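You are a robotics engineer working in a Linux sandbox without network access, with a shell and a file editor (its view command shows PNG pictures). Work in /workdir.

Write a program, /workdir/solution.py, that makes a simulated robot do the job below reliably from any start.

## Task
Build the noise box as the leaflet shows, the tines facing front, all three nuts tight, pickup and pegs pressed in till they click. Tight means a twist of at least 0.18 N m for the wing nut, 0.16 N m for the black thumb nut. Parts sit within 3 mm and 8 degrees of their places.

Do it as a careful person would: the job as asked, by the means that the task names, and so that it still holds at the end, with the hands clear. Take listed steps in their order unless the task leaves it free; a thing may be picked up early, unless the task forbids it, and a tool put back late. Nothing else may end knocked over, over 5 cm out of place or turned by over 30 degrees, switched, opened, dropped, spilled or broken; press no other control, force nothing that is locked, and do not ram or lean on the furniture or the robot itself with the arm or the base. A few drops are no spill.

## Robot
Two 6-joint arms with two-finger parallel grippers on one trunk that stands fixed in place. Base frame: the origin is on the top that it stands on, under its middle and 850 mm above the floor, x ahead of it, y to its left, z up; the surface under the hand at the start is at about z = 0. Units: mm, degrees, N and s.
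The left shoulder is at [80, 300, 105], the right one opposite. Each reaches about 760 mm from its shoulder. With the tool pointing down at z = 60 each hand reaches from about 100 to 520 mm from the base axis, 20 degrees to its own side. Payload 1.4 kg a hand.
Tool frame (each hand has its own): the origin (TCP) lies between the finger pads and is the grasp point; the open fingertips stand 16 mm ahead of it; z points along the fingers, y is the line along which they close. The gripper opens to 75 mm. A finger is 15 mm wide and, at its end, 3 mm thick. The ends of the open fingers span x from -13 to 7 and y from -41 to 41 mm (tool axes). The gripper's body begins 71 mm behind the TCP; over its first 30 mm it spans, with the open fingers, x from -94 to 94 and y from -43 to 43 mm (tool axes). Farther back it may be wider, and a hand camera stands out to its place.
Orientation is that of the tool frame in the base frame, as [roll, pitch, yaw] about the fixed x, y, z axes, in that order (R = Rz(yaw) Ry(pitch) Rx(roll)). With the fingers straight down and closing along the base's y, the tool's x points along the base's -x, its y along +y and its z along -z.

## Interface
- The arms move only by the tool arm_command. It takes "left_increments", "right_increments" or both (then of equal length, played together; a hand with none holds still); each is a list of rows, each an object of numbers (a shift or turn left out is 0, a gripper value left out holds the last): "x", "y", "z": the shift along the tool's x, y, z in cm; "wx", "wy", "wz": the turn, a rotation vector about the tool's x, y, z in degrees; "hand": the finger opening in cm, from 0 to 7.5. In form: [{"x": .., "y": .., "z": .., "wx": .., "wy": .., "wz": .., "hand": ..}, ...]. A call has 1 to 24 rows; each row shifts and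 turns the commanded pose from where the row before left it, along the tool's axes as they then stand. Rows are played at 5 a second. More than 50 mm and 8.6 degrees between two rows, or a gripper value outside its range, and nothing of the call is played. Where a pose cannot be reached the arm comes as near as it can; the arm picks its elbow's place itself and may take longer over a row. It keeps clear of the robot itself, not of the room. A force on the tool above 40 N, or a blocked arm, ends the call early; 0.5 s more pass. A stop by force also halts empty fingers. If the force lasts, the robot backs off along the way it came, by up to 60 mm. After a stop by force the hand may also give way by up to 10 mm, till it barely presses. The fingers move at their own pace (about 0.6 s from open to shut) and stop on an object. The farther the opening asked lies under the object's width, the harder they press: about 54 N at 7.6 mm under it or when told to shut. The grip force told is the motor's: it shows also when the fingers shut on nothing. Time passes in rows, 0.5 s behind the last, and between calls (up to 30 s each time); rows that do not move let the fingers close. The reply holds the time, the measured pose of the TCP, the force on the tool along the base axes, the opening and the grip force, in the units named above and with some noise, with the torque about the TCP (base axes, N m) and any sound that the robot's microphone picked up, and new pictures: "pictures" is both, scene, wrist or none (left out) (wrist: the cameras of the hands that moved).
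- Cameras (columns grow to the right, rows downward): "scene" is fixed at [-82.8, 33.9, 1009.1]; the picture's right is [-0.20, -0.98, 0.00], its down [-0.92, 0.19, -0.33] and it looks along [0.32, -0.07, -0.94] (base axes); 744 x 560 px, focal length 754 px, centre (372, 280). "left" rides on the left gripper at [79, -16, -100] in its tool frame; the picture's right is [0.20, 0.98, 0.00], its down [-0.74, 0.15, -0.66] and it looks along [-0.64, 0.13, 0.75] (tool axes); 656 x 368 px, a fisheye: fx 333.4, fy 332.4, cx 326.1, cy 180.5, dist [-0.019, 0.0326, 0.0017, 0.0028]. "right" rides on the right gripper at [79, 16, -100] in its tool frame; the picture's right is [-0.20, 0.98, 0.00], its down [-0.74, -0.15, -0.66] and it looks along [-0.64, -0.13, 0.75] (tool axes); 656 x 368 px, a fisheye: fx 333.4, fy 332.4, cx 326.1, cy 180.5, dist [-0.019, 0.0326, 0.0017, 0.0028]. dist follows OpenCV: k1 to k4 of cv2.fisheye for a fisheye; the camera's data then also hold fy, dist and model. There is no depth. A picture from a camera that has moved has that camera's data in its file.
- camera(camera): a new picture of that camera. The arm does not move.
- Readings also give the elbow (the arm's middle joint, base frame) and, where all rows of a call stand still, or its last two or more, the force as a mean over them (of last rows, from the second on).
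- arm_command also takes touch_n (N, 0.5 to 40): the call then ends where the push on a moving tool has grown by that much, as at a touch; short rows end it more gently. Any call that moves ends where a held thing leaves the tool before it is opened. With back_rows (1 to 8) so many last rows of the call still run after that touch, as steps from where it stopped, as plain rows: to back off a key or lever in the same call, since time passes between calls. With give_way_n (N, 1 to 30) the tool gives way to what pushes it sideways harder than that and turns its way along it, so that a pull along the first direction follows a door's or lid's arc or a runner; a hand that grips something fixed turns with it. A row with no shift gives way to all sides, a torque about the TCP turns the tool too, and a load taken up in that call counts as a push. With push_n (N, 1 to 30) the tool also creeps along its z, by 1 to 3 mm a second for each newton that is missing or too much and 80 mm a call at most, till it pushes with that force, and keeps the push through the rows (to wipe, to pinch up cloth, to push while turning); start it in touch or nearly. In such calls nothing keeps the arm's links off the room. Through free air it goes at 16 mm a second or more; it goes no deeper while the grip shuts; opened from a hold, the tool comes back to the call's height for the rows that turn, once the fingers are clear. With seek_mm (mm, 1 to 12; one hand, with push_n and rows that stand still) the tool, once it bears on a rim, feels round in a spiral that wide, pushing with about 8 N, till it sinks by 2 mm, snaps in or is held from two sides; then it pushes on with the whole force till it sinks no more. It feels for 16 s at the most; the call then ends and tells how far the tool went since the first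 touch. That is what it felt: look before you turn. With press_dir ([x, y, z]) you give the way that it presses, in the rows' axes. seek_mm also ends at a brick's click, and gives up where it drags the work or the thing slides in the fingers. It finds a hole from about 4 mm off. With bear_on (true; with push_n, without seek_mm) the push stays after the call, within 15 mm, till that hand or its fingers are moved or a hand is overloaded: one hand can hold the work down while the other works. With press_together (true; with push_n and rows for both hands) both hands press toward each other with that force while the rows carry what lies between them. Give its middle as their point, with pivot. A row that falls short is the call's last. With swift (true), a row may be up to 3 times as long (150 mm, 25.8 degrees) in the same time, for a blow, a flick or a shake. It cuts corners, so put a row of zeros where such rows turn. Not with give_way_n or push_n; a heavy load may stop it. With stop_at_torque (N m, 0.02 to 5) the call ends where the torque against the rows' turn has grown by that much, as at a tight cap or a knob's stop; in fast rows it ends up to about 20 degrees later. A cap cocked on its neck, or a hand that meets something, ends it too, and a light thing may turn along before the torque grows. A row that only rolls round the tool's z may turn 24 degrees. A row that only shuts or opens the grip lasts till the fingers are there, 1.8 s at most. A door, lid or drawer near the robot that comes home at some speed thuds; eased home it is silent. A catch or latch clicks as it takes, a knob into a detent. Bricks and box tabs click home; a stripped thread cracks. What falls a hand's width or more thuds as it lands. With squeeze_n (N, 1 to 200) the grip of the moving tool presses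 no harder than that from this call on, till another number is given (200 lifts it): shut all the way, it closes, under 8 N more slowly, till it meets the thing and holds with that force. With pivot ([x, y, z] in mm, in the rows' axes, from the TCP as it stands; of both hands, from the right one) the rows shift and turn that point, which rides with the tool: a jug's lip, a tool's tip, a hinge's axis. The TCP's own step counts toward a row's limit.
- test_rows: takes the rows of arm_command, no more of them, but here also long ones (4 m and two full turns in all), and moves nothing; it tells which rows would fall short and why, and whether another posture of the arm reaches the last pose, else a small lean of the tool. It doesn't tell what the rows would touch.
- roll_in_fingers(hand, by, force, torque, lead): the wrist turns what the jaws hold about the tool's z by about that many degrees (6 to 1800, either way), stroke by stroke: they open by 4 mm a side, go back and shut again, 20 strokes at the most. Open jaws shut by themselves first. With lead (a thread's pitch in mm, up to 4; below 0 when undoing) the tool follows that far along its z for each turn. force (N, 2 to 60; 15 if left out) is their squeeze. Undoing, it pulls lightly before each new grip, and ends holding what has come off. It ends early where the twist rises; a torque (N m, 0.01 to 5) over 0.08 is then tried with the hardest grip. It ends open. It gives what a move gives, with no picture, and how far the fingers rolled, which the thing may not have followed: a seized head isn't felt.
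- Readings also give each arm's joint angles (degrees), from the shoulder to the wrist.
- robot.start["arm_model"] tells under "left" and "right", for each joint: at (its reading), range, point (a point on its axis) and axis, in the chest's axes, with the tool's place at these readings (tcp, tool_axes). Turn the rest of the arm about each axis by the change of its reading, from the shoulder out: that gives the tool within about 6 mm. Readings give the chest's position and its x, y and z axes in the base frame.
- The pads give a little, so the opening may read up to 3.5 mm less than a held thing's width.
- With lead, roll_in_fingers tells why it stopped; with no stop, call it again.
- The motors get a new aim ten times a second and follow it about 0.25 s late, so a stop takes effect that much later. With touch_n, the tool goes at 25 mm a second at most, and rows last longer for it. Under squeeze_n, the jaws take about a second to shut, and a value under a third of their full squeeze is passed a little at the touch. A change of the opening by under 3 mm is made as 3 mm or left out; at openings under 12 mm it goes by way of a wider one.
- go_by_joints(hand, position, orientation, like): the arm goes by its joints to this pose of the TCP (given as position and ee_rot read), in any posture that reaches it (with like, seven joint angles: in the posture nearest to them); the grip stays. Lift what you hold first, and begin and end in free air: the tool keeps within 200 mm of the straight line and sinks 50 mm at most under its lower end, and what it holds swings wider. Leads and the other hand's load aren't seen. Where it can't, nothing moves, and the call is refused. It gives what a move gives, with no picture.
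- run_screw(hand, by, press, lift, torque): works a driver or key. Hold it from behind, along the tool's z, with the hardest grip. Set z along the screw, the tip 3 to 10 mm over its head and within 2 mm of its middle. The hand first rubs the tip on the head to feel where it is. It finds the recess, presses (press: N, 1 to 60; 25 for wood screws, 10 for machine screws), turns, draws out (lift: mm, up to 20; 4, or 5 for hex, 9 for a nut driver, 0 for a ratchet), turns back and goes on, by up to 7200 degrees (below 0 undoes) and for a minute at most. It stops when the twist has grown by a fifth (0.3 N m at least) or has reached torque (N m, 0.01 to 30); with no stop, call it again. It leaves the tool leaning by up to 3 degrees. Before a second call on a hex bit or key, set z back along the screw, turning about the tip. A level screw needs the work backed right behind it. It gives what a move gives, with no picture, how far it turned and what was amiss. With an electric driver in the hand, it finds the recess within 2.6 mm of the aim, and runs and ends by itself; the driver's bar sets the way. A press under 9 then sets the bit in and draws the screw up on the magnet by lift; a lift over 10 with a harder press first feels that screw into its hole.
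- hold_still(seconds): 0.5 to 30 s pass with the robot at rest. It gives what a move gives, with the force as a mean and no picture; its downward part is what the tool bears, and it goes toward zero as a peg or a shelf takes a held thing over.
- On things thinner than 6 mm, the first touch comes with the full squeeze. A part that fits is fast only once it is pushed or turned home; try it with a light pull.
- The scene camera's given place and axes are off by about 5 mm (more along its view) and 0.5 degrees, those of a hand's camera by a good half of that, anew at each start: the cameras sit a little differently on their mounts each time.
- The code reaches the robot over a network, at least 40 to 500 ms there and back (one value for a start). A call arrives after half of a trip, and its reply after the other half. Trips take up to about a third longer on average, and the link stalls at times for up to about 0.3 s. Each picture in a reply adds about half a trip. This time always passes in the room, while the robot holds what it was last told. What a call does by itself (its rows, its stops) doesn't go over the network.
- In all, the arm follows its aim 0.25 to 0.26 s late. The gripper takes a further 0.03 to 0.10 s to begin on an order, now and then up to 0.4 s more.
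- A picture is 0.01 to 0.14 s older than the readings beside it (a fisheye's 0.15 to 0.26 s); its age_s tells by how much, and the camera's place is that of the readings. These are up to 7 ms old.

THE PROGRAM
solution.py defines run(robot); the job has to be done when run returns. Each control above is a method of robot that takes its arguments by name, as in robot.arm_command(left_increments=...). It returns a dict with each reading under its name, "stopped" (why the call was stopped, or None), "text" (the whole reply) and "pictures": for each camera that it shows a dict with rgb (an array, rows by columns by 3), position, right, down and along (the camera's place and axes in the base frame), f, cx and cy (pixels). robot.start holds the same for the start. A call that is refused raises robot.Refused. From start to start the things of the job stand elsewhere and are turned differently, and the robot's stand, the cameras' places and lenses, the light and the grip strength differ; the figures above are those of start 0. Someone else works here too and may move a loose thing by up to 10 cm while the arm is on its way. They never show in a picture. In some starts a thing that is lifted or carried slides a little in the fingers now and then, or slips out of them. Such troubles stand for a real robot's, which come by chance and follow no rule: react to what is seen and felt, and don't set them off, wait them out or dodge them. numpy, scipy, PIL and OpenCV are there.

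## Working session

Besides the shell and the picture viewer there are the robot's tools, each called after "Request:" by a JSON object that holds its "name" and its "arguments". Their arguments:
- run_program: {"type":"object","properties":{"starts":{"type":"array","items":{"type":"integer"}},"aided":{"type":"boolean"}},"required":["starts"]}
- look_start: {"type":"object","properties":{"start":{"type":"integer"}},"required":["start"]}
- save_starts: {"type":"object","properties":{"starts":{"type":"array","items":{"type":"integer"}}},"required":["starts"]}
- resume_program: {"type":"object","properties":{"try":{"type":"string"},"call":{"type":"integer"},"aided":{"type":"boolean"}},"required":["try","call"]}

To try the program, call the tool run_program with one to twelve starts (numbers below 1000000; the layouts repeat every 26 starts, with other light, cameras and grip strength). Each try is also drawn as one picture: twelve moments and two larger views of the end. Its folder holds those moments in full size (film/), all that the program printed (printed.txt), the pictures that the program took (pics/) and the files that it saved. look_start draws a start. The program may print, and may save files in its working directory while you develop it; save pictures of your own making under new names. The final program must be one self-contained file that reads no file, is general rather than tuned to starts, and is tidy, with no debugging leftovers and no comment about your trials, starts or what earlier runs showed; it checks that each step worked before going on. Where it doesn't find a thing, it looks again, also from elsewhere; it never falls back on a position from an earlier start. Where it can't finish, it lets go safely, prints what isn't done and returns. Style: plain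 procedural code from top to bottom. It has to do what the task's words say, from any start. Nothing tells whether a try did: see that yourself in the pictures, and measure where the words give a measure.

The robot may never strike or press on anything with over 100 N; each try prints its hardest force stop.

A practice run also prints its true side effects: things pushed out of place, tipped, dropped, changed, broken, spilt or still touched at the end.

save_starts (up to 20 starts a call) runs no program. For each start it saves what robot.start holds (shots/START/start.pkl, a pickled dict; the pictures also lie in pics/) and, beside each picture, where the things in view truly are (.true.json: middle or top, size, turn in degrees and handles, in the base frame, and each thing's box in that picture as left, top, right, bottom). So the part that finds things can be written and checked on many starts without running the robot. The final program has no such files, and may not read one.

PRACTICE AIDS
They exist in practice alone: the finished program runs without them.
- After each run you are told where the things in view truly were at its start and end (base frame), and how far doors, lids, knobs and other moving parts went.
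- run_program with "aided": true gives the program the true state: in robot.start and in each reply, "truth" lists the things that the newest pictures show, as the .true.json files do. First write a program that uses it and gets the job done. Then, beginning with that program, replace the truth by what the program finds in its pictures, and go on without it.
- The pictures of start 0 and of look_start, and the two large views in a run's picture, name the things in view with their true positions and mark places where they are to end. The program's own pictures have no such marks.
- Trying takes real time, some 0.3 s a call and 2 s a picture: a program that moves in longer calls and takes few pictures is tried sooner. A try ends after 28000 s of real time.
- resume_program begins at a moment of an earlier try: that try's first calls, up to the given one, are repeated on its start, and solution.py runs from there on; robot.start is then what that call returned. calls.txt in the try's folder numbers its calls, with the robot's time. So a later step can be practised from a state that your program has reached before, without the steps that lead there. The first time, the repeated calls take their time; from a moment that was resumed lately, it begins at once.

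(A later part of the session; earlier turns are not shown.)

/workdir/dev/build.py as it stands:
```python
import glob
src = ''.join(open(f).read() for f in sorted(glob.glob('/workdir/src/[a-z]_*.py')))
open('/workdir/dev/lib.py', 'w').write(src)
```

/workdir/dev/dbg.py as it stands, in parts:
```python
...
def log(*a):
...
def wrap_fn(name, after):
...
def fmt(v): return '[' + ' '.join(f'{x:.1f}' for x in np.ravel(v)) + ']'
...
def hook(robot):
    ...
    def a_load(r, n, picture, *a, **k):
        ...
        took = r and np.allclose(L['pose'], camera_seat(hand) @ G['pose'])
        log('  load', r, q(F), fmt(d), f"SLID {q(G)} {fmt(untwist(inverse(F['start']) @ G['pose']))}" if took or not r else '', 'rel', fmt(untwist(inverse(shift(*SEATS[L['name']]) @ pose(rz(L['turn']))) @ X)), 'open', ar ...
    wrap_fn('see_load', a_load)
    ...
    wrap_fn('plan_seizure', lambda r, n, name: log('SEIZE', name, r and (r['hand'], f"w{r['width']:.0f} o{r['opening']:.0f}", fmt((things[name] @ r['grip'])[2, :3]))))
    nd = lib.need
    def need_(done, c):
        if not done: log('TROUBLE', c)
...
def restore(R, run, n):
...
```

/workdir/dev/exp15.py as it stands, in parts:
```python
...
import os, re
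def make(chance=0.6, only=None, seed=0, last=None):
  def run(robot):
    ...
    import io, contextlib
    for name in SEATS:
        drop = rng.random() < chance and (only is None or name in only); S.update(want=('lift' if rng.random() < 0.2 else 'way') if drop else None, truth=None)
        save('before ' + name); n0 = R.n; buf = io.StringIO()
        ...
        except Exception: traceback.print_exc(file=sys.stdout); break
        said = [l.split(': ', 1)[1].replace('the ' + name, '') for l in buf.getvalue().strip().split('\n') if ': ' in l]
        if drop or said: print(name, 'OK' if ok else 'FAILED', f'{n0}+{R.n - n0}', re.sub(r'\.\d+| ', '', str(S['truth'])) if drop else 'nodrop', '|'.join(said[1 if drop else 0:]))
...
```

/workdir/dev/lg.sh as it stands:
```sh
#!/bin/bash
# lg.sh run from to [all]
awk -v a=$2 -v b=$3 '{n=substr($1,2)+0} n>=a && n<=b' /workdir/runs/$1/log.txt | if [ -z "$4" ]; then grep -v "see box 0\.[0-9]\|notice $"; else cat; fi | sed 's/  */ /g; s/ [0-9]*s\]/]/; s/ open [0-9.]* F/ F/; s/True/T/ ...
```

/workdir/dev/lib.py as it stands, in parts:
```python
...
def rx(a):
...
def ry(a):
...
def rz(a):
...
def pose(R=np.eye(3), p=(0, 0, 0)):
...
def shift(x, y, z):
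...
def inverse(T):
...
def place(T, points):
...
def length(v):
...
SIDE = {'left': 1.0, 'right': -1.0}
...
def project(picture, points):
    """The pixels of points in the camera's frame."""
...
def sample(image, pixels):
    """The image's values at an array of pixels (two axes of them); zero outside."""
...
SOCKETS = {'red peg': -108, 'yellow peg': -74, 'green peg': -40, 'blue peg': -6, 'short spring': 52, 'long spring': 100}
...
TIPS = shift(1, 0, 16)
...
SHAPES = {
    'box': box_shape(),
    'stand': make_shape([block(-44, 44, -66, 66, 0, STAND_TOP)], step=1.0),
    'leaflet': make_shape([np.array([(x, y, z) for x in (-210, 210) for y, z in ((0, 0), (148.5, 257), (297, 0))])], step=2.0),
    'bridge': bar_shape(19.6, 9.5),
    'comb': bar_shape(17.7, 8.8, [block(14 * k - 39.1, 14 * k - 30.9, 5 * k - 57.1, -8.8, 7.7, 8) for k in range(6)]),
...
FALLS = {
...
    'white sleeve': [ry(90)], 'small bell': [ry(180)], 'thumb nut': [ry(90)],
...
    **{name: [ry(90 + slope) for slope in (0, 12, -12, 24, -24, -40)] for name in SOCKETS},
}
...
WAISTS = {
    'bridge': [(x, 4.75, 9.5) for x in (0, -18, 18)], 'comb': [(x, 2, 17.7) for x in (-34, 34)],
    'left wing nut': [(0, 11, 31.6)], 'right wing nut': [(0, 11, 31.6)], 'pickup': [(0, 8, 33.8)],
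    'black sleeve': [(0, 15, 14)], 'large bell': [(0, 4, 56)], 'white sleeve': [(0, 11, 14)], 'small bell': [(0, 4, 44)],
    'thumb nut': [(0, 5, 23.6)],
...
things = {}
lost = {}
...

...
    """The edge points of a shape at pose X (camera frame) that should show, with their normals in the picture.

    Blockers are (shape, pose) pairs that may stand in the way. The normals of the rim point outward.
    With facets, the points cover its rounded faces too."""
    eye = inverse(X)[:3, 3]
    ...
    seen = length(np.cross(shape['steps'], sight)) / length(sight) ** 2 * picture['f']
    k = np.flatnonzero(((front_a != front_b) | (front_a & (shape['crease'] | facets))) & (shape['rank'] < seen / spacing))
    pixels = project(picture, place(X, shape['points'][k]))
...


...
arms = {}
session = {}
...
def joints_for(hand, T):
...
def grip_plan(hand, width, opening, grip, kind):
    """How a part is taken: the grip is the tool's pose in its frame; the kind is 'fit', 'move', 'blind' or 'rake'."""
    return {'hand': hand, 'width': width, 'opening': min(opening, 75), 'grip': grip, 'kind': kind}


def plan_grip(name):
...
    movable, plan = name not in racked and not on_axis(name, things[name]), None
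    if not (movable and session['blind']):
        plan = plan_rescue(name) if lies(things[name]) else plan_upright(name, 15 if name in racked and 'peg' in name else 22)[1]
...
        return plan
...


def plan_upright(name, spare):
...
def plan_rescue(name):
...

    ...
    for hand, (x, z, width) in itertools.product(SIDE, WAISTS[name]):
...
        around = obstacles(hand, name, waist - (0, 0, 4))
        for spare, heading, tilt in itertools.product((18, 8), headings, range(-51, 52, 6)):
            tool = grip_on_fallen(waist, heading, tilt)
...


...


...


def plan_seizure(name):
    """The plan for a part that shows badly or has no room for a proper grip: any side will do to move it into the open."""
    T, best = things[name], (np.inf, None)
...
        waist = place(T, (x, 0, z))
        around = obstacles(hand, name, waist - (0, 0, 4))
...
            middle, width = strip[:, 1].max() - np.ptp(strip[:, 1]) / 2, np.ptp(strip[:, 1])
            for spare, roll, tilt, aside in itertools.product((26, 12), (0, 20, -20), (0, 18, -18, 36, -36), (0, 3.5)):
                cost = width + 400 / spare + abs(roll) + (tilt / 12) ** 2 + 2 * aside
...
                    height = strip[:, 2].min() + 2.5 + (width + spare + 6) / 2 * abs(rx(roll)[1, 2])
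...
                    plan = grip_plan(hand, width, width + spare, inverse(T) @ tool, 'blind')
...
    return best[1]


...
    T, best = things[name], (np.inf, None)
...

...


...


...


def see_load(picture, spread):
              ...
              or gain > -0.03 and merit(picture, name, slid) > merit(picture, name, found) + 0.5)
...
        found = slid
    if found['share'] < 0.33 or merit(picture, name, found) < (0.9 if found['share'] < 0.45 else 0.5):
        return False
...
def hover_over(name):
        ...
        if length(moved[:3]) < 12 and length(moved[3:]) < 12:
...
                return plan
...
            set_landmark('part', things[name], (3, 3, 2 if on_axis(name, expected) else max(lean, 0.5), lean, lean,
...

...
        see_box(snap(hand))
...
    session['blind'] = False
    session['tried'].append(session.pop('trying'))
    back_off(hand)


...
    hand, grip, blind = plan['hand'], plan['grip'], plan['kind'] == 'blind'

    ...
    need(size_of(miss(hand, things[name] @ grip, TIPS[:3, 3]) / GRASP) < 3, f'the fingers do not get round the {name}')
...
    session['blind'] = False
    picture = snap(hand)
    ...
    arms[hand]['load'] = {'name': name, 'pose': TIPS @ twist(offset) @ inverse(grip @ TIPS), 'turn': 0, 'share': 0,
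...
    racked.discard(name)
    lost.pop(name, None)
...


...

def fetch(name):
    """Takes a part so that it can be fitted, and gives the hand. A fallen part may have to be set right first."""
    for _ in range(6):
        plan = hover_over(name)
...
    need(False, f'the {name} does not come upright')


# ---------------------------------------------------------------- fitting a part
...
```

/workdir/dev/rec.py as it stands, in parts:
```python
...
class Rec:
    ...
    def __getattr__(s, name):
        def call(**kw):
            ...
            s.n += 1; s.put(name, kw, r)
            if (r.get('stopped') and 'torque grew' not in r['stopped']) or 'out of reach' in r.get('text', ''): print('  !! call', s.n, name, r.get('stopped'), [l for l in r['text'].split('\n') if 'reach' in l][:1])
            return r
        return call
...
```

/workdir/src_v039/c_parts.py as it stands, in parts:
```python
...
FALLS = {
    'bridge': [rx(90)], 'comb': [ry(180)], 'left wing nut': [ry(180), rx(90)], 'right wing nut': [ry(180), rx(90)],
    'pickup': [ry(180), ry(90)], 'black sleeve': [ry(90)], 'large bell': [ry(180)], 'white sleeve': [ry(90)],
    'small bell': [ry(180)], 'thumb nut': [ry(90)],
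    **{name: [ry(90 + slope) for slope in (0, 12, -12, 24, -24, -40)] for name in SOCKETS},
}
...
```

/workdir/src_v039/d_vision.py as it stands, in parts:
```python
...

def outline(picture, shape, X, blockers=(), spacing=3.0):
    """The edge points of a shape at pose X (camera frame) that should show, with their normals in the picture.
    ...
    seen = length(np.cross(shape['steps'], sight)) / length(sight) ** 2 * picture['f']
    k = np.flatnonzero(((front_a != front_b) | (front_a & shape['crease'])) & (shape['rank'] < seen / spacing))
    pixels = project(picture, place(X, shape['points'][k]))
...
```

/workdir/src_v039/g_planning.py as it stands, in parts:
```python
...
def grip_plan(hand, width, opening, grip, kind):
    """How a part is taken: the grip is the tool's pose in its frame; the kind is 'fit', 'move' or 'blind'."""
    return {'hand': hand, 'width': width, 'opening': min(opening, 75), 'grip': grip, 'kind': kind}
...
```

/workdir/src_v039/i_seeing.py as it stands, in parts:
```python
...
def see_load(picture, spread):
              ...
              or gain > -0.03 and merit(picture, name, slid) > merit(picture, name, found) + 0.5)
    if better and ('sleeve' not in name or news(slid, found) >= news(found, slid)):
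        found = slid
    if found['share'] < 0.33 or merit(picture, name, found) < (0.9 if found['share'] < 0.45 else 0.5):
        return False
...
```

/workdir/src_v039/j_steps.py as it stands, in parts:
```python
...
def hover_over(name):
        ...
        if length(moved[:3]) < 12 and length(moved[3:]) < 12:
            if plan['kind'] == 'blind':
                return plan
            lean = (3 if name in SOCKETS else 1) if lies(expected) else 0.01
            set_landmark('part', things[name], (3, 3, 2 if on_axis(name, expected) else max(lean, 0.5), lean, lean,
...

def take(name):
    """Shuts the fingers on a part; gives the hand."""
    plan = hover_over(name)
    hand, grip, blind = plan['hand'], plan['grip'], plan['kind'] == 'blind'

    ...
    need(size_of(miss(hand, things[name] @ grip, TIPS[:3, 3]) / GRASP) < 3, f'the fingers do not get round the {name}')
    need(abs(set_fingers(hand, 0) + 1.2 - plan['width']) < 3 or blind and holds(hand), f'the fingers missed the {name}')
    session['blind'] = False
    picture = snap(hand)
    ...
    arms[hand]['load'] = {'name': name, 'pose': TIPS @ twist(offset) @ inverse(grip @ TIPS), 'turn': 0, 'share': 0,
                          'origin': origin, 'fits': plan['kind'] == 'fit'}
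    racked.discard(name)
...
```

```bash
cd /workdir; rm -rf src_v039; cp -r src src_v039; cat > /tmp/e.py <<'E'
from sub import *
# 1. the held part's own pattern tells whether it has slid
sub('d_vision',
"def outline(picture, shape, X, blockers=(), spacing=3.0):",
"def outline(picture, shape, X, blockers=(), spacing=3.0, facets=False):",
"""    Blockers are (shape, pose) pairs that may stand in the way. The normals of the rim point outward.\"\"\"""",
"""    Blockers are (shape, pose) pairs that may stand in the way. The normals of the rim point outward.
    With facets, the points cover its rounded faces too.\"\"\"""",
"(front_a & shape['crease']))", "(front_a & (shape['crease'] | facets)))")
swap('i_seeing', 'news', '''
def pattern(picture, X, spots):
    """What a picture shows at some spots of a part at pose X, as a vector of unit length."""
    edges = sample(picture['field'], project(picture, place(X, spots))[None]).ravel()
    return edges / (length(edges) + 1e-9)


def note_pattern(picture):
    """Remembers how the held part looks. That tells later whether it has slid, whatever is behind it."""
    load = arms[picture['camera']]['load']
    X = inverse(camera_seat(picture['camera'])) @ load['pose']
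    load['spots'] = outline(picture, SHAPES[load['name']], X, in_the_way(picture, load['name']), 1.5, True)['points']
    load['pattern'] = pattern(picture, X, load['spots'])


def likeness(picture, X):
    """How much the picture at pose X looks like the held part as it was taken, up to 1."""
    load = arms[picture['camera']]['load']
    return load['pattern'] @ pattern(picture, X, load['spots']) if len(load['spots']) else 0
''')
sub('i_seeing',
"""    if better and ('sleeve' not in name or news(slid, found) >= news(found, slid)):
        found = slid
""",
"""    lead = likeness(picture, slid['pose']) - max(likeness(picture, X), likeness(picture, found['pose']))
    if better and lead > -0.05 or lead > 0.08 and gain > -0.03:
        found = slid
""")
sub('j_steps',
"""                          'origin': origin, 'fits': plan['kind'] == 'fit'}""",
"""                          'origin': origin, 'fits': plan['kind'] == 'fit', 'spots': ()}""",
"""    see_load(picture, (0.7, 0.3, 0.3, 0.5, 1, 0.5))
    return hand
""",
"""    if see_load(picture, (0.7, 0.3, 0.3, 0.5, 1, 0.5)) and not lies(origin):
        note_pattern(picture)
""")
# 2. a wing nut on its side rests on its hub and on one wing
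sub('c_parts',
"""    'bridge': [rx(90)], 'comb': [ry(180)], 'left wing nut': [ry(180), rx(90)], 'right wing nut': [ry(180), rx(90)],
    'pickup': [ry(180), ry(90)], 'black sleeve': [ry(90)], 'large bell': [ry(180)], 'white sleeve': [ry(90)],
    'small bell': [ry(180)], 'thumb nut': [ry(90)],
""",
"""    'bridge': [rx(90)], 'comb': [ry(180)], 'pickup': [ry(180), ry(90)], 'black sleeve': [ry(90)], 'large bell': [ry(180)],
    'white sleeve': [ry(90)], 'small bell': [ry(180)], 'thumb nut': [ry(90)],
    **{side + ' wing nut': [ry(180), rx(90) @ rz(19.5), rx(90) @ rz(-19.5)] for side in ('left', 'right')},
""")
sub('g_planning',
"""        waist = place(T, (x, 0, z))
        around = obstacles(hand, name, waist - (0, 0, 4))
        for spare, heading, tilt in itertools.product((18, 8)""",
"""        waist = place(T, (x, 0, z)) - (0, 0, 1.8 * ('wing' in name and T[2, 2] > -0.7))
        around = obstacles(hand, name, waist - (0, 0, 4))
        for spare, heading, tilt in itertools.product((18, 8)""")
# 3. seizure only across the part, and a rake
swap('g_planning', 'plan_grip', '''
def plan_grip(name):
    """The best way to take a part, or to get it into the open; None if there is none."""
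    movable, plan = name not in racked and not on_axis(name, things[name]), None
    if not (movable and session['blind']):
        plan = plan_rescue(name) if lies(things[name]) else plan_upright(name, 15 if name in racked and 'peg' in name else 22)[1]
    if plan or not movable:
        return plan
    return plan_rake(name) or plan_seizure(name) if len(session['tried']) % 3 == 2 else plan_seizure(name) or plan_rake(name)
''')
swap('g_planning', 'plan_seizure', '''
def rolled(T, roll):
    """The tool's pose T, leaning sideways about the fingertips."""
    return T @ TIPS @ pose(rx(roll)) @ inverse(TIPS)


def strip_across(name, point, heading):
    """A part's points that lie within a finger's width of an upright plane through a point; y runs along that plane."""
    points = (place(things[name], SHAPES[name]['points']) - point) @ rz(heading)
    return points[np.abs(points[:, 0]) < 7]


def plan_seizure(name):
    """The plan for a part that shows badly or has no room for a proper grip: any side will do to move it into the open."""
    T, best = things[name], (np.inf, None)
    for hand, (x, z, girth) in itertools.product(SIDE, WAISTS[name]):
        waist = place(T, (x, 0, z))
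        around = obstacles(hand, name, waist - (0, 0, 4))
        for heading in range(0, 360, 15):
            strip = strip_across(name, waist, heading)
            middle, width = strip[:, 1].max() - np.ptp(strip[:, 1]) / 2, np.ptp(strip[:, 1])
            for spare, roll, tilt, aside in itertools.product((26, 12), (0, 20, -20), (0, 18, -18, 36, -36), (0, 3.5)):
                cost = width + 400 / spare + abs(roll) + (tilt / 12) ** 2 + 2 * aside
                if width < girth + 5 and cost + 10 < best[0]:
                    height = strip[:, 2].min() + 2.5 + (width + spare + 6) / 2 * abs(rx(roll)[1, 2])
                    tool = rolled(tool_pose(waist + rz(heading) @ (aside, middle, height), heading, tilt), roll)
                    plan = grip_plan(hand, width, width + spare, inverse(T) @ tool, 'blind')
                    balls = np.vstack([hand_balls(hand, plan['opening']), hand_balls(hand, width)[:30]])
                    best = cheapest([best, (cost + site_cost(hand, tool, balls, around, 30), plan)])
    return best[1]


def plan_rake(name):
    """The plan for a part that lies against something: shut fingers come down on its back and draw it away."""
    T, best = things[name], (np.inf, None)
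    middle = place(T, (0, 0, (SHAPES[name]['points'][:, 2].max() + 10 * (name in SOCKETS)) / 2))
    solids = [solid for solid in obstacles('left', name)[0] if solid[2][2] > middle[2]]
    ways = sorted(range(0, 360, 15), key=lambda way: -sum(
        room_to(solids, load_balls(name, shift(*rz(way)[:, 1] * far) @ T), 40) for far in (15, 30, 45)))
    for hand, way in itertools.product(SIDE, ways[:2]):
        strip = strip_across(name, middle, way)
        around, balls = obstacles(hand, name, middle), hand_balls(hand, 0)
        for back, heading, roll, tilt in itertools.product((strip[:, 1].min() - 5, strip[:, 1].min() / 2, 0, 3), range(0, 360, 30),
                                                           (0, 18, -18, 34, -34), (0, 18, -18, 34, -34)):
            cost = 6 * (back - strip[:, 1].min()) + (tilt / 12) ** 2 + (roll / 12) ** 2 + 40
            if cost + 10 < best[0]:
                tool = rolled(tool_pose(middle + rz(way) @ (0, back, strip[:, 2].max() - 3), way + heading, tilt), roll)
                cost += site_cost(hand, tool, balls, around, 30)
                if cost < best[0]:
                    cost += site_cost(hand, shift(*rz(way)[:, 1] * 25) @ tool, balls, around, 30) / 2
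                    best = cheapest([best, (cost, dict(grip_plan(hand, 0, 0, inverse(T) @ tool, 'rake'), way=rz(way)[:, 1]))])
    return best[1]
''')
sub('g_planning', "the kind is 'fit', 'move' or 'blind'.", "the kind is 'fit', 'move', 'blind' or 'rake'.")
sub('j_steps',
"            if plan['kind'] == 'blind':\n", "            if plan['kind'] in ('blind', 'rake'):\n",
"lean = (3 if name in SOCKETS else 1) if lies(expected) else 0.01", "lean = (3 if name in SOCKETS else 2) if lies(expected) else 0.01",
'''def take(name):
    """Shuts the fingers on a part; gives the hand."""
    plan = hover_over(name)
''', '''def rake(name, plan):
    """Draws a part away from what it lies against, in strokes that go deeper as the gap behind it opens."""
    hand, origin, start = plan['hand'], things[name], things[name] @ plan['grip']
    ground = place(origin, SHAPES[name]['points'])[:, 2].min()
    room = place(start, hand_balls(hand, 0)[:, :3])[:, 2].min() - ground
    above = shift(0, 0, head_room(name, plan['grip']))
    lost[name] = shift(*20 * plan['way']) @ things.pop(name)
    need(follow(hand, [joints_for(hand, above @ start)], 80), f'the way to the {name} is blocked')
    for depth, stroke in ((4, 18), (12, 36)):
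        see_box(snap(hand))
        glide(hand, shift(0, 0, 12) @ start)
        settle(hand, shift(0, 0, 8) @ start, GRASP * 1.5, TIPS[:3, 3], 5)
        dip(hand, 8 + min(depth, room - 1))
        glide(hand, shift(*stroke * plan['way']) @ shift(0, 0, -min(depth, room - 1)) @ start, 25)
        glide(hand, above @ shift(*(stroke - 4) * plan['way']) @ start)
    session['blind'] = False
    session['tried'].append(session.pop('trying'))
    back_off(hand)


def take(name, plan):
    """Shuts the fingers on a part."""
''',
"    need(abs(set_fingers(hand, 0) + 1.2 - plan['width']) < 3 or blind and holds(hand), f'the fingers missed the {name}')\n",
"""    excess = set_fingers(hand, 0) + 1.2 - plan['width']
    need(abs(excess) < 3 or blind and holds(hand) and excess < 8, f'the fingers missed the {name}')
""")
swap('j_steps', 'fetch', '''
def fetch(name):
    """Takes a part so that it can be fitted, and gives the hand. A fallen part may have to be set right first."""
    for _ in range(6):
        plan = hover_over(name)
        (rake if plan['kind'] == 'rake' else take)(name, plan)
        if plan['kind'] == 'fit':
            return plan['hand']
        if plan['kind'] != 'rake':
            set_aside(plan['hand'])
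    need(False, f'the {name} does not come upright')
''')
E
cd /workdir/dev && export OMP_NUM_THREADS=1 && PYTHONPATH=.:$PYTHONPATH python3 /tmp/e.py && python3 build.py; grep -n "take(\|news" *.py | grep -v "^lib.py" | head; cat exp14.py; sed -n 168,176p ../src/a_geometry.py; ls ../runs/039_start167/state* ../runs/039_start17[012]/state* | sed 's/.*start//; s/state//; s/.pkl//' | tr '\n' ' '
```

```text
exp13.py:35:            hand = lib.take(name); lib.lift(hand); lib.look_at_load(hand); throw(hand, name, rng)
s10.py:4:def news(a,b):
s10.py:18:        if length(v[3:])>4 or length(v[:3])>3: print(f.split('/')[3][:3]+f.split('/')[3][9:],n,a['name'],'%.1fmm %.0fdeg'%(length(v[:3]),length(v[3:])),'N',len(a['pixels']),'fresh',news(b,a),'stale',news(a,b))
"""recovers the dropped parts"""
from dbg import *
def rescue(R, names):
    for name in names:
        t0, n0 = session['reply']['time_s'], R.n
        try:
            if name in SOCKETS or name == 'black sleeve': ok = lib.attempt(name)
            else:
                m0 = lib.mount
                def mount_(name):
                    hand = lib.fetch(name); lib.lift(hand); lib.look_at_load(hand); lib.set_aside(hand); things[name] = lost.pop(name); lib.park(hand)
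                lib.mount = mount_
                try: ok = lib.attempt(name)
                finally: lib.mount = m0
            if not ok: lib.withdraw(name)
        except Exception: traceback.print_exc(file=sys.stdout); return
        print('==', name, ok, f'calls {n0}-{R.n}', round(session['reply']['time_s'] - t0), 's'); save('after ' + name)
def resumed(run, n, names=None, attempts=3):
    def go(robot):
        R = hook(robot); restore(R, run, n); lib.ATTEMPTS = attempts
        rescue(R, names or list(lost))
    return go
    return np.stack([np.sin(angle) * x / r, np.sin(angle) * y / r, np.cos(angle)], -1)


def sample(image, pixels):
    """The image's values at an array of pixels (two axes of them); zero outside."""
    pixels = pixels.astype(np.float32)
    return cv2.remap(image, pixels[..., 0], pixels[..., 1], cv2.INTER_LINEAR)


167/1015 167/104 167/1040 167/1167 167/1193 167/128 167/189 167/216 167/272 167/305 167/32 167/327 167/433 167/455 167/499 167/521 167/563 167/587 167/634 167/654 167/68 167/704 167/727 167/775 167/797 167/949 167/981 170/1044 170/1068 170/1108 170/1131 170/129 170/1374 170/1400 170/1557 170/1580 170/168 170/190 170/231 170/255 170/297 170/329 170/33 170/362 170/386 170/432 170/455 170/521 170/544 170/62 170/782 170/804 170/94 171/100 171/1005 171/124 171/1399 171/1423 171/1534 171/1562 171/270 171/295 171/37 171/499 171/533 171/556 171/612 171/633 171/673 171/700 171/72 171/723 171/813 171/862 171/892 171/913 171/953 171/981 172/1022 172/1043 172/1124 172/1146 172/1229 172/123 172/1254 172/1401 172/1581 172/1605 172/37 172/385 172/407 172/474 172/497 172/597 172/617 172/657 172/693 172/71 172/716 172/772 172/796 172/838 172/862 172/910 172/934 172/98 
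```

```bash
cd /workdir/dev; export OMP_NUM_THREADS=1; cat > w13.py <<'E'
from w1 import *
import time
def P(p, t, h): return pose(rz(h) @ ry(t), p)
def go(run, n, name, T):
    racked.update(STAND_HOLES); lost.clear(); things.clear(); mounted.clear(); load_state(run, n); session['blind'] = False; things[name] = T; racked.discard(name); session['tried'] = []
    for f in (lib.plan_seizure, lib.plan_rake):
        t = time.time(); p = f(name)
        print(run, name, f.__name__, p and (p['hand'], round(p['width']), round(p['opening']), (T @ p['grip'])[:3, 2].round(2), (T @ p['grip'] @ TIPS)[:3, 3].round(), np.round(p.get('way', 0), 2)), f'{time.time() - t:.1f}s')
if __name__ == '__main__':
    go('039_start167', 797, 'yellow peg', P((317,180.4,6.5), 90, -159))
    go('039_start170', 804, 'yellow peg', P((292,206.4,7.7),90,-171))
    go('039_start170', 1400, 'short spring', P((327,216,8.5), 90, -151))
    go('039_start171', 1005, 'blue peg', P((250,122,6.5), 90, 179))
    go('039_start172', 1043, 'yellow peg', P((333,153,7), 90, -177))
    go('039_start171', 295, 'right wing nut', pose(rz(172 + 90) @ rx(90) @ rz(19.5), (402, -26, 6.9)))
    go('038_start167', 319, 'black sleeve', P((198, -183, 0), 0, 0))
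E
python3 w13.py
```

```text
039_start167 yellow peg plan_seizure ('left', 19, 45, array([-0.15,  0.42, -0.89]), array([256., 157.,  12.]), np.int64(0)) 15.7s
039_start167 yellow peg plan_rake ('left', 0, 0, array([-0.15,  0.27, -0.95]), array([277., 166.,   5.]), array([ 0.5 , -0.87,  0.  ])) 14.8s
039_start170 yellow peg plan_seizure None 14.4s
039_start170 yellow peg plan_rake ('left', 0, 0, array([-0.31,  0.  , -0.95]), array([250., 200.,   8.]), array([-0.5 , -0.87,  0.  ])) 18.0s
039_start170 short spring plan_seizure None 10.8s
039_start170 short spring plan_rake ('left', 0, 0, array([ 0., -0., -1.]), array([266., 199.,  14.]), array([ 1., -0.,  0.])) 4.9s
039_start171 blue peg plan_seizure None 17.2s
039_start171 blue peg plan_rake ('right', 0, 0, array([ 0.26,  0.56, -0.79]), array([189., 122.,   7.]), array([-0.87, -0.5 ,  0.  ])) 20.5s
039_start172 yellow peg plan_seizure None 14.7s
039_start172 yellow peg plan_rake ('left', 0, 0, array([ 0.  , -0.31, -0.95]), array([289., 148.,   6.]), array([0.5 , 0.87, 0.  ])) 15.1s
039_start171 right wing nut plan_seizure ('right', 31, 57, array([ 0., -0., -1.]), array([395., -24.,   3.]), np.int64(0)) 11.1s
039_start171 right wing nut plan_rake ('right', 0, 0, array([-0.22,  0.36, -0.9 ]), array([390., -24.,  13.]), array([ 0.97, -0.26,  0.  ])) 12.9s
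038_start167 black sleeve plan_seizure ('right', 14, 40, array([ 0.  ,  0.31, -0.95]), array([ 198., -186.,    4.]), np.int64(0)) 13.8s
038_start167 black sleeve plan_rake ('right', 0, 0, array([ 0.08,  0.3 , -0.95]), array([ 198., -183.,   27.]), array([-0.26, -0.97,  0.  ])) 20.4s
```

```bash
cd /workdir/dev; export OMP_NUM_THREADS=1; cat > /tmp/e.py <<'E'
from sub import *
swap('g_planning', 'plan_rake', '''
def plan_rake(name):
    """The plan for a part that lies against something: shut fingers come down on its back and draw it away, a peg sideways."""
    T, best = things[name], (np.inf, None)
    middle = place(T, (0, 0, (SHAPES[name]['points'][:, 2].max() + 10 * (name in SOCKETS)) / 2))
    solids = [solid for solid in obstacles('left', name)[0] if solid[2][2] > middle[2]]
    ways = np.degrees(np.arctan2(T[1, 2], T[0, 2])) + np.arange(0, 360, 180 if name in SOCKETS else 15)
    _, way, far = max((sum(room_to(solids, load_balls(name, shift(*rz(way)[:, 1] * far * share) @ T), 30) for share in (0.5, 1, 1)),
                       way, far) for way in ways for far in (20, 30, 40))
    strip, draw = strip_across(name, middle, way), rz(way)[:, 1] * far
    for hand in SIDE:
        around, balls = obstacles(hand, name, middle), hand_balls(hand, 0)
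        for back, heading, roll, tilt in itertools.product((strip[:, 1].min() - 5, strip[:, 1].min() / 2, 0, 3), range(0, 360, 30),
                                                           (0, 18, -18, 34, -34), (0, 18, -18, 34, -34)):
            cost = 6 * (back - strip[:, 1].min() + 5) + (tilt / 12) ** 2 + (roll / 12) ** 2
            tool = rolled(tool_pose(middle + rz(way) @ (0, back, strip[:, 2].max() - 3), way + heading, tilt), roll)
            for share in (0, 0.8):
                cost += site_cost(hand, shift(*share * draw) @ tool, balls, around, 30) if cost + 8 < best[0] else np.inf
            best = cheapest([best, (cost, dict(grip_plan(hand, 0, 0, inverse(T) @ tool, 'rake'), draw=draw))])
    return best[1]
''')
sub('j_steps', "shift(*20 * plan['way']) @ things.pop(name)", "shift(*plan['draw']) @ things.pop(name)",
"for depth, stroke in ((4, 18), (12, 36)):", "for depth, share in ((4, 0.6), (12, 0.8)):",
"shift(*stroke * plan['way']) @ shift(0, 0, -min", "shift(*share * plan['draw']) @ shift(0, 0, -min",
"above @ shift(*(stroke - 4) * plan['way']) @ start", "above @ shift(*(share - 0.2) * plan['draw']) @ start")
sub('/workdir/dev/w13.py', "(lib.plan_seizure, lib.plan_rake)", "(lib.plan_rake,)", "'way'", "'draw'")
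sub('/workdir/dev/dbg.py', "    nd = lib.need\n", """    wrap_fn('plan_rake', lambda r, n, name: log('RAKE', name, r and (r['hand'], fmt(r['draw']), fmt((things[name] @ r['grip'])[:3, 2]), fmt((things[name] @ r['grip'] @ TIPS)[:3, 3]))))
    nd = lib.need
""", "'open', arms[hand]['opening'], 'F'", "'like %.2f %.2f' % (lib.likeness(picture, F['pose']), lib.likeness(picture, G['pose'])), 'open', arms[hand]['opening'], 'F'")
E
PYTHONPATH=.:$PYTHONPATH python3 /tmp/e.py && python3 build.py; python3 w13.py
cat > exp16.py <<'E'
"""resumes at a fallen part"""
from dbg import *
def resumed(run, n, name, attempts=4):
    def go(robot):
        R = hook(robot); restore(R, run, n); lib.ATTEMPTS = attempts; lib.screw_down = lambda hand, name: lib.back_off(hand)
        for a in arms.values(): a['load'] = None
        try: ok = lib.attempt(name)
        except Exception: traceback.print_exc(file=sys.stdout); return
        print('==', name, ok, R.n)
    return go
E
cat > ../solution.py <<'E'
import sys; sys.path.insert(0, '/workdir/dev')
from exp16 import resumed
run = resumed('039_start167', 797, 'yellow peg')
E
grep -n "" ../runs/039_start167/calls.txt | sed -n 795,800p | cut -c1-150
```

```text
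039_start167 yellow peg plan_rake ('left', 0, 0, array([-0.11,  0.29, -0.95]), array([277., 166.,   5.]), array([ 14.33, -37.34,   0.  ])) 11.8s
039_start170 yellow peg plan_rake ('left', 0, 0, array([-0.05,  0.31, -0.95]), array([250., 201.,   6.]), array([  3.13, -19.75,   0.  ])) 12.3s
039_start170 short spring plan_rake ('left', 0, 0, array([-0.01, -0.31, -0.95]), array([303., 188.,  13.]), array([-9.7 , 17.49,  0.  ])) 3.1s
039_start171 blue peg plan_rake ('left', 0, 0, array([ 0.3,  0.3, -0.9]), array([192., 120.,   7.]), array([ -0.35, -20.  ,   0.  ])) 12.6s
039_start172 yellow peg plan_rake ('left', 0, 0, array([-0.28, -0.32, -0.9 ]), array([291., 150.,   7.]), array([-1.05, 19.97,  0.  ])) 10.9s
039_start171 right wing nut plan_rake ('right', 0, 0, array([-0.23,  0.57, -0.79]), array([392., -25.,  14.]), array([39.61, -5.57,  0.  ])) 10.5s
038_start167 black sleeve plan_rake ('right', 0, 0, array([ 0.08,  0.3 , -0.95]), array([ 198., -183.,   27.]), array([-10.35, -38.64,   0.  ])) 11.8s
795:795 1516.4 s arm_command
796:796 1517.2 s go_by_joints
797:797 1517.4 s camera
798:798 1518.4 s go_by_joints
799:799 1523.1 s arm_command
800:800 1524.8 s arm_command
```

```bash
cd /workdir/dev; python3 - <<'E'
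s = open('exp15.py').read()
s = s.replace("def make(chance=0.6, only=None, seed=0, last=None):", "def make(chance=0.6, only=None, seed=0, last=None, names=SEATS):").replace("    for name in SEATS:\n", "    for name in names:\n")
s = s.replace("if ': ' in l]", "if ': ' in l and '!!' not in l]")
open('exp15.py', 'w').write(s)
s = open('rec.py').read()
s = s.replace("[l for l in r['text'].split('\\n') if 'reach' in l][:1])", "[l[-70:] for l in r['text'].split('\\n') if 'reach' in l][:1])")
open('rec.py', 'w').write(s)
E
cat > ../solution.py <<'E'
import sys; sys.path.insert(0, '/workdir/dev')
from exp15 import make, SEATS, SOCKETS
run = make(1.0, None, 0, None, ['left wing nut', *SOCKETS])
E
```

```text
(no output)
```

Request:
{"name": "run_program", "arguments": {"starts": [173,174,175,176], "aided": true}}

```text
start 173: the program ran to its end; ended at 2656 s after 1068 calls; force stops 0; side effects: none; picture: runs/040_start173/film.png
truly, at the start (base frame, mm): noise box body middle [215.0, -33.0, 55.0], turned -108.0 degrees; walnut bridge middle [386.0, -333.0, 5.0], turned -76.0 degrees; tine comb middle [398.0, 61.0, 5.0], turned -97.0 degrees; long black sleeve middle [137.0, -235.0, 15.0], turned -115.0 degrees; large bell middle [217.0, -289.0, 12.0], turned -65.0 degrees; short white sleeve middle [224.0, -211.0, 11.0], turned -98.0 degrees; small bell middle [319.0, -341.0, 10.0], turned -93.0 degrees; wing nut middle [414.0, -38.0, 9.0], turned -46.0 degrees; wing nut middle [388.0, -122.0, 9.0], turned 14.0 degrees; orange pickup middle [387.0, -196.0, 11.0], turned -97.0 degrees; black thumb nut middle [296.0, -228.0, 5.0], turned -99.0 degrees; short spring peg middle [268.0, 231.0, 36.0], turned -54.0 degrees; long spring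 peg middle [277.0, 293.0, 50.0], turned -54.0 degrees; red tone peg middle [206.0, 240.0, 35.0], turned -54.0 degrees; yellow tone peg middle [303.0, 257.0, 43.0], turned -54.0 degrees; green tone peg middle [232.0, 205.0, 51.0], turned -54.0 degrees
truly, at the end (base frame, mm): noise box body middle [215.0, -33.0, 55.0], turned -108.0 degrees; walnut bridge middle [386.0, -333.0, 5.0], turned -76.0 degrees; tine comb middle [398.0, 61.0, 5.0], turned -97.0 degrees; long black sleeve middle [137.0, -235.0, 15.0], turned -115.0 degrees; large bell middle [217.0, -289.0, 12.0], turned -65.0 degrees; short white sleeve middle [224.0, -211.0, 11.0], turned -98.0 degrees; small bell middle [319.0, -341.0, 10.0], turned -93.0 degrees; wing nut middle [344.0, -123.0, 9.0], turned -109.0 degrees; wing nut middle [234.0, 64.0, 76.0], turned -40.0 degrees; orange pickup middle [387.0, -196.0, 11.0], turned -97.0 degrees; black thumb nut middle [296.0, -228.0, 5.0], turned -99.0 degrees; short spring peg middle [87.0, 175.0, 8.0], turned -20.0 degrees; long spring peg middle [236.0, -144.0, 75.0], turned 119.0 degrees; red tone peg middle [300.0, 53.0, 60.0], turned -65.0 degrees; yellow tone peg middle [289.0, 21.0, 68.0], turned 85.0 degrees; green tone peg middle [279.0, -11.0, 76.0], turned 39.0 degrees
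left wing nut OK 32+111 [([344,-123,9],0),([379,-82,9],0)] 
red peg OK 143+84 [([206,172,15],107)] 
yellow peg OK 227+153 [([311,86,7],89)]  cannot be lifted
green peg OK 380+97 [([358,25,7],89)] 
blue peg OK 477+64 [] 
short spring FAILED 541+446 [([304,180,8],90)]  is no longer in its place| does not go on|the place of  is out of reach| is not found
long spring OK 987+81 [([344,126,8],90)]

start 174: the program ran to its end; ended at 2105 s after 873 calls; force stops 0; side effects: none; picture: runs/040_start174/film.png
truly, at the start (base frame, mm): noise box body middle [217.0, -26.0, 55.0], turned -89.0 degrees; walnut bridge middle [382.0, -338.0, 5.0], turned -103.0 degrees; tine comb middle [367.0, 173.0, 5.0], turned -96.0 degrees; long black sleeve middle [162.0, -231.0, 15.0], turned -75.0 degrees; large bell middle [233.0, -338.0, 12.0], turned -66.0 degrees; short white sleeve middle [209.0, -253.0, 11.0], turned -112.0 degrees; small bell middle [315.0, -310.0, 10.0], turned -99.0 degrees; wing nut middle [385.0, 77.0, 9.0], turned 8.0 degrees; wing nut middle [366.0, -98.0, 9.0], turned 24.0 degrees; orange pickup middle [412.0, -181.0, 11.0], turned -109.0 degrees; black thumb nut middle [416.0, -112.0, 5.0], turned -98.0 degrees; short spring peg middle [195.0, 171.0, 36.0], turned -83.0 degrees; long spring peg middle [234.0, 220.0, 50.0], turned -83.0 degrees; red tone peg middle [146.0, 209.0, 35.0], turned -83.0 degrees; yellow tone peg middle [239.0, 176.0, 43.0], turned -83.0 degrees; green tone peg middle [152.0, 165.0, 51.0], turned -83.0 degrees
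truly, at the end (base frame, mm): noise box body middle [217.0, -26.0, 55.0], turned -89.0 degrees; walnut bridge middle [382.0, -338.0, 5.0], turned -103.0 degrees; tine comb middle [367.0, 173.0, 5.0], turned -96.0 degrees; long black sleeve middle [162.0, -231.0, 15.0], turned -75.0 degrees; large bell middle [233.0, -338.0, 12.0], turned -66.0 degrees; short white sleeve middle [209.0, -253.0, 11.0], turned -112.0 degrees; small bell middle [315.0, -310.0, 10.0], turned -99.0 degrees; wing nut middle [385.0, 77.0, 9.0], turned 8.0 degrees; wing nut middle [204.0, 72.0, 76.0], turned 13.0 degrees; orange pickup middle [412.0, -181.0, 11.0], turned -109.0 degrees; black thumb nut middle [416.0, -112.0, 5.0], turned -98.0 degrees; short spring peg middle [272.0, -77.0, 61.0], turned -46.0 degrees; long spring peg middle [273.0, -125.0, 75.0], turned -113.0 degrees; red tone peg middle [270.0, 83.0, 60.0], turned 122.0 degrees; yellow tone peg middle [270.0, 49.0, 68.0], turned -109.0 degrees; green tone peg middle [271.0, 15.0, 76.0], turned -73.0 degrees
left wing nut OK 32+88 [([385,77,9],0),([242,63,52],0)] 
red peg OK 120+73 [([146,210,35],0)] 
yellow peg OK 193+126 [([308,127,7],89)] 
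green peg OK 319+66 [([152,166,51],0)] 
blue peg FAILED 385+268 [] there is no room to take |there is no room to take |there is no room to take |there is no room to take 
short spring OK 653+114 [([268,147,8],90)] 
long spring OK 767+106 [([336,-15,8],90)]

start 175: the program ran to its end; ended at 2265 s after 882 calls; force stops 0; side effects: none; picture: runs/040_start175/film.png
truly, at the start (base frame, mm): noise box body middle [266.0, -3.0, 55.0], turned -100.0 degrees; walnut bridge middle [465.0, -299.0, 5.0], turned -92.0 degrees; tine comb middle [428.0, 77.0, 5.0], turned -96.0 degrees; long black sleeve middle [124.0, -187.0, 15.0], turned -68.0 degrees; large bell middle [282.0, -282.0, 12.0], turned -104.0 degrees; short white sleeve middle [197.0, -179.0, 11.0], turned -59.0 degrees; small bell middle [388.0, -338.0, 10.0], turned -64.0 degrees; wing nut middle [408.0, -56.0, 9.0], turned -13.0 degrees; wing nut middle [449.0, -5.0, 9.0], turned 9.0 degrees; orange pickup middle [455.0, -147.0, 11.0], turned -103.0 degrees; black thumb nut middle [408.0, -212.0, 5.0], turned -104.0 degrees; short spring peg middle [244.0, 221.0, 36.0], turned -112.0 degrees; long spring peg middle [301.0, 246.0, 50.0], turned -112.0 degrees; red tone peg middle [219.0, 278.0, 35.0], turned -112.0 degrees; yellow tone peg middle [285.0, 205.0, 43.0], turned -112.0 degrees; green tone peg middle [203.0, 238.0, 51.0], turned -112.0 degrees
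truly, at the end (base frame, mm): noise box body middle [265.0, -3.0, 55.0], turned -100.0 degrees; walnut bridge middle [465.0, -299.0, 5.0], turned -92.0 degrees; tine comb middle [427.0, 77.0, 5.0], turned -96.0 degrees; long black sleeve middle [124.0, -187.0, 15.0], turned -68.0 degrees; large bell middle [282.0, -282.0, 12.0], turned -104.0 degrees; short white sleeve middle [197.0, -179.0, 11.0], turned -59.0 degrees; small bell middle [388.0, -338.0, 10.0], turned -64.0 degrees; wing nut middle [270.0, 96.0, 76.0], turned -150.0 degrees; wing nut middle [449.0, -5.0, 9.0], turned 9.0 degrees; orange pickup middle [455.0, -147.0, 11.0], turned -103.0 degrees; black thumb nut middle [408.0, -212.0, 5.0], turned -104.0 degrees; short spring peg middle [310.0, -64.0, 61.0], turned 142.0 degrees; long spring peg middle [301.0, -110.0, 75.0], turned 55.0 degrees; red tone peg middle [337.0, 94.0, 60.0], turned 21.0 degrees; yellow tone peg middle [331.0, 61.0, 68.0], turned -83.0 degrees; green tone peg middle [325.0, 27.0, 76.0], turned -43.0 degrees
left wing nut OK 32+74 [([393,-39,9],0),([449,-5,9],0)] 
red peg OK 106+65 [([219,278,35],0)] 
yellow peg OK 171+120 [([300,157,7],89)] 
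green peg OK 291+207 [([261,234,25],89)] 
blue peg OK 498+103 [] 
short spring OK 601+73 [([281,-8,52],90)] 
long spring OK 674+208 [([378,115,8],90)]  is no longer in its place| cannot be fitted as it is held| cannot be fitted as it is held

start 176: the program ran to its end; ended at 3024 s after 1218 calls; force stops 0; side effects: none; picture: runs/040_start176/film.png
truly, at the start (base frame, mm): noise box body middle [260.0, -48.0, 55.0], turned -84.0 degrees; walnut bridge middle [380.0, -339.0, 5.0], turned -56.0 degrees; tine comb middle [422.0, 91.0, 5.0], turned -74.0 degrees; long black sleeve middle [265.0, -250.0, 15.0], turned -85.0 degrees; large bell middle [164.0, -262.0, 12.0], turned -61.0 degrees; short white sleeve middle [234.0, -217.0, 11.0], turned -67.0 degrees; small bell middle [276.0, -354.0, 10.0], turned -99.0 degrees; wing nut middle [393.0, -143.0, 9.0], turned -10.0 degrees; wing nut middle [455.0, -37.0, 9.0], turned 2.0 degrees; orange pickup middle [453.0, -136.0, 11.0], turned -107.0 degrees; black thumb nut middle [356.0, -227.0, 5.0], turned -74.0 degrees; short spring peg middle [232.0, 163.0, 36.0], turned -108.0 degrees; long spring peg middle [287.0, 192.0, 50.0], turned -108.0 degrees; red tone peg middle [204.0, 219.0, 35.0], turned -108.0 degrees; yellow tone peg middle [274.0, 150.0, 43.0], turned -108.0 degrees; green tone peg middle [190.0, 177.0, 51.0], turned -108.0 degrees
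truly, at the end (base frame, mm): noise box body middle [259.0, -48.0, 55.0], turned -83.0 degrees; walnut bridge middle [380.0, -339.0, 5.0], turned -56.0 degrees; tine comb middle [422.0, 91.0, 5.0], turned -74.0 degrees; long black sleeve middle [265.0, -250.0, 15.0], turned -85.0 degrees; large bell middle [164.0, -262.0, 12.0], turned -61.0 degrees; short white sleeve middle [234.0, -217.0, 11.0], turned -67.0 degrees; small bell middle [276.0, -354.0, 10.0], turned -99.0 degrees; wing nut middle [393.0, -143.0, 9.0], turned -10.0 degrees; orange pickup middle [453.0, -136.0, 11.0], turned -107.0 degrees; black thumb nut middle [356.0, -227.0, 5.0], turned -74.0 degrees; short spring peg middle [319.0, -93.0, 61.0], turned 123.0 degrees; long spring peg middle [325.0, -141.0, 75.0], turned -145.0 degrees; red tone peg middle [301.0, 66.0, 60.0], turned 100.0 degrees; green tone peg middle [308.0, -2.0, 76.0], turned 173.0 degrees; blue tone peg middle [312.0, -35.0, 84.0], turned -144.0 degrees; noise box leaflet middle [599.0, -50.0, 133.0], turned -90.0 degrees
left wing nut OK 33+80 [([393,-143,9],0),([413,-84,9],0)] 
red peg OK 113+690 [([124,222,7],88)] the fingers do not get round |the fingers missed 
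yellow peg OK 803+68 [([277,149,43],0)] 
green peg OK 871+103 [([271,108,7],89)] 
blue peg OK 974+60 [] 
short spring OK 1034+87 [([273,55,52],90)] 
long spring OK 1121+97 [([290,192,50],0)]
```

```bash
cd /workdir; cat > dev/ev.sh <<'E'
#!/bin/bash
# ev.sh run from to : events only
/workdir/dev/lg.sh $1 $2 $3 | grep 'FOUND\|PLAN\|TROUBLE\|RAKE\|FELL\|RELEASE\|SOUND\|STOP\|SLIP' | grep -v "STOP.*row" | cut -c1-125 | sed 's/ fallen//; s/ fits//; s/\([0-9][0-9]\)\.[0-9]*/\1/g; s/ peg//; s/TROUBLE/!!/; s/ F .*//'
E
chmod +x dev/ev.sh; for a in "173 541 987" "174 385 653" "176 113 803" "175 291 498" "175 674 882"; do set -- $a; echo "== $a"; dev/ev.sh 040_start$1 $2 $3; done
```

```text
== 173 541 987
[541] PLAN short spring ('left', 'tilt -8')
[557] SLIP short spring [311 169 145]
[557] !! the short spring did not get to its place
[563] FELL [([304, 180, 8.0], 90)]
[577] FOUND short spring [283 216 7.8] t91 h-56 8 
[577] PLAN short spring ('right', 'tilt -52') [283 216 7.8] t91 h-56 fit world 39 16
[585] !! the short spring is no longer in its place
[603] FOUND short spring [283 217 6.4] t87 h-58 7 
[603] PLAN short spring ('right', 'tilt -48') [283 217 6.4] t87 h-58 fit world 39 16
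[615] FOUND short spring [282 217 7.0] t90 h-57 7 
[615] PLAN short spring ('left', 'tilt 87') [282 217 7.0] t90 h-57 move world -3 16
[630] RELEASE ('[270 160 9.0] t90 h30', 'world -2', 'low 0')
[645] FOUND short spring [268 160 3.8] t78 h33 7 
[645] PLAN short spring ('left', 'tilt 51') [268 160 3.8] t78 h33 fit world -27 16
[748] !! the short spring does not go on
[787] !! the place of the short spring is out of reach
[789] RELEASE ('[120 203 7.6] t83 h-90', 'world -18', 'low 0')
[854] FOUND short spring [116 205 19] t107 h-92 46 blind
[854] RAKE short spring ('left', '[-40 1.7 0]', '[0 0 -1.0]', '[127 171 16]')
[854] PLAN short spring ('left', 'tilt 29') [116 205 19] t107 h-92 rake world 0 0
[982] !! the short spring is not found
[987] PLAN long spring ('left', 'tilt 24')
== 174 385 653
[385] PLAN blue ('left', 'tilt 16')
[401] SOUND heard: thud
[402] SLIP blue [263 84 253]
[402] !! the blue did not get to its place
[408] FELL []
[451] FOUND blue [266 111 7.4] t90 h-179 37 
[451] RAKE blue ('left', '[-0.3 20 0]', '[-0.3 -0.5 -0.8]', '[208 113 5.9]')
[451] PLAN blue ('left', 'tilt -60') [266 111 7.4] t90 h-179 rake world 0 0
[508] FOUND blue [265 109 7.2] t90 h180 36 
[508] RAKE blue None
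[508] PLAN blue None [265 109 7.2] t90 h180 None None None
[508] !! there is no room to take the blue
[555] FOUND blue [265 109 7.1] t90 h180 36 
[555] RAKE blue None
[555] PLAN blue None [265 109 7.1] t90 h180 None None None
[555] !! there is no room to take the blue
[601] FOUND blue [265 109 7.1] t90 h180 35 blind
[601] RAKE blue None
[601] PLAN blue None [265 109 7.1] t90 h180 None None None
[601] !! there is no room to take the blue
[648] FOUND blue [265 110 7.6] t90 h-180 36 
[648] RAKE blue None
[648] PLAN blue None [265 110 7.6] t90 h-180 None None None
[648] !! there is no room to take the blue
[653] PLAN short spring ('left', 'tilt 16')
== 176 113 803
[113] PLAN red ('left', 'tilt -8')
[130] SOUND heard: thud
[131] SLIP red [205 200 187]
[131] !! the red did not get to its place
[137] FELL [([124, 222, 7.0], 88)]
[156] FOUND red [85 227 8.9] t89 h-11 12 
[156] PLAN red ('left', 'tilt 76') [85 227 8.9] t89 h-11 move world 15 15
[185] !! the fingers do not get round the red
[273] FOUND red [83 236 2.2] t89 h-13 77 blind
[273] RAKE red ('left', '[8.7 39 0]', '[-0.4 0 -0.9]', '[114 222 3.4]')
[273] PLAN red ('left', 'tilt 28') [83 236 2.2] t89 h-13 rake world -18 0
[380] FOUND red [83 239 3.8] t89 h-13 85 blind
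[380] RAKE red ('left', '[-4.4 -19 0]', '[-0.2 0.6 -0.8]', '[118 238 4.8]')
[380] PLAN red ('left', 'tilt -29') [83 239 3.8] t89 h-13 rake world -18 0
[494] FOUND red [86 227 11] t91 h-24 92 blind
[494] PLAN red ('left', 'tilt 70') [86 227 11] t91 h-24 blind world 18 16
[506] !! the fingers missed the red
[603] FOUND red [85 237 5.0] t93 h-20 85 blind
[603] RAKE red ('left', '[-13 -37 0]', '[-0.2 0.2 -1.0]', '[119 232 2.0]')
[603] PLAN red ('left', 'tilt -30') [85 237 5.0] t93 h-20 rake world 0 0
[734] FOUND red [90 221 10] t94 h-57 106 blind
[734] PLAN red ('left', 'tilt 43') [90 221 10] t94 h-57 blind world 18 19
[750] RELEASE ('[441 276 8.3] t90 h-102', 'world 14', 'low 1')
[769] FOUND red [444 274 5.4] t89 h-103 8 
[769] PLAN red ('left', 'tilt -56') [444 274 5.4] t89 h-103 fit world 33 15
[799] SOUND heard: snap
[803] PLAN yellow ('left', 'tilt 0')
== 175 291 498
[291] PLAN green ('left', 'tilt 8')
[308] SOUND heard: thud
[309] SLIP green [325 56 225]
[309] !! the green did not get to its place
[315] FELL [([261, 234, 25], 89)]
[334] FOUND green [282 195 24] t90 h124 10 
[334] PLAN green ('left', 'tilt -81') [282 195 24] t90 h124 move world -9 13
[349] RELEASE ('[423 203 9.5] t91 h120', 'world -8', 'low 0')
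[372] FOUND green [282 196 23] t87 h124 15 
[372] PLAN green ('left', 'tilt -84') [282 196 23] t87 h124 move world -9 13
[386] RELEASE ('[424 203 7.0] t89 h120', 'world -8', 'low 0')
[432] FOUND green [278 198 21] t83 h127 38 
[432] PLAN green ('left', 'tilt -88') [278 198 21] t83 h127 move world -9 13
[448] RELEASE ('[120 -48 7.0] t89 h90', 'world -4', 'low 0')
[465] FOUND green [119 -45 8.2] t91 h90 7 
[465] PLAN green ('left', 'tilt -58') [119 -45 8.2] t91 h90 fit world 33 15
[494] SOUND heard: snap
[498] PLAN blue ('left', 'tilt 16')
== 175 674 882
[674] PLAN long spring ('left', 'tilt 24')
[691] SOUND heard: thud
[692] SLIP long spring [345 90 206]
[692] !! the long spring did not get to its place
[698] FELL [([378, 115, 8.0], 90)]
[714] FOUND long spring [366 160 6.2] t85 h-77 9 
[714] PLAN long spring ('right', 'tilt -46') [366 160 6.2] t85 h-77 fit world 39 16
[721] !! the long spring is no longer in its place
[741] FOUND long spring [366 161 7.4] t88 h-77 8 
[741] PLAN long spring ('right', 'tilt -43') [366 161 7.4] t88 h-77 fit world 45 16
[753] FOUND long spring [365 161 8.5] t92 h-75 7 
[753] PLAN long spring ('left', 'tilt 49') [365 161 8.5] t92 h-75 move world 39 16
[771] RELEASE ('[120 41 8.9] t89 h-90', 'world 40', 'low 1')
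[786] FOUND long spring [113 45 7.8] t89 h-89 8 
[786] PLAN long spring ('right', 'tilt -62') [113 45 7.8] t89 h-89 fit world 27 16
[807] !! the long spring cannot be fitted as it is held
[810] !! the long spring cannot be fitted as it is held
[813] RELEASE ('[120 146 8.9] t90 h-90', 'world 26', 'low 0')
[838] FOUND long spring [118 138 7.6] t89 h-90 9 
[838] PLAN long spring ('right', 'tilt -62') [118 138 7.6] t89 h-90 fit world 27 16
[878] SOUND heard: snap
```

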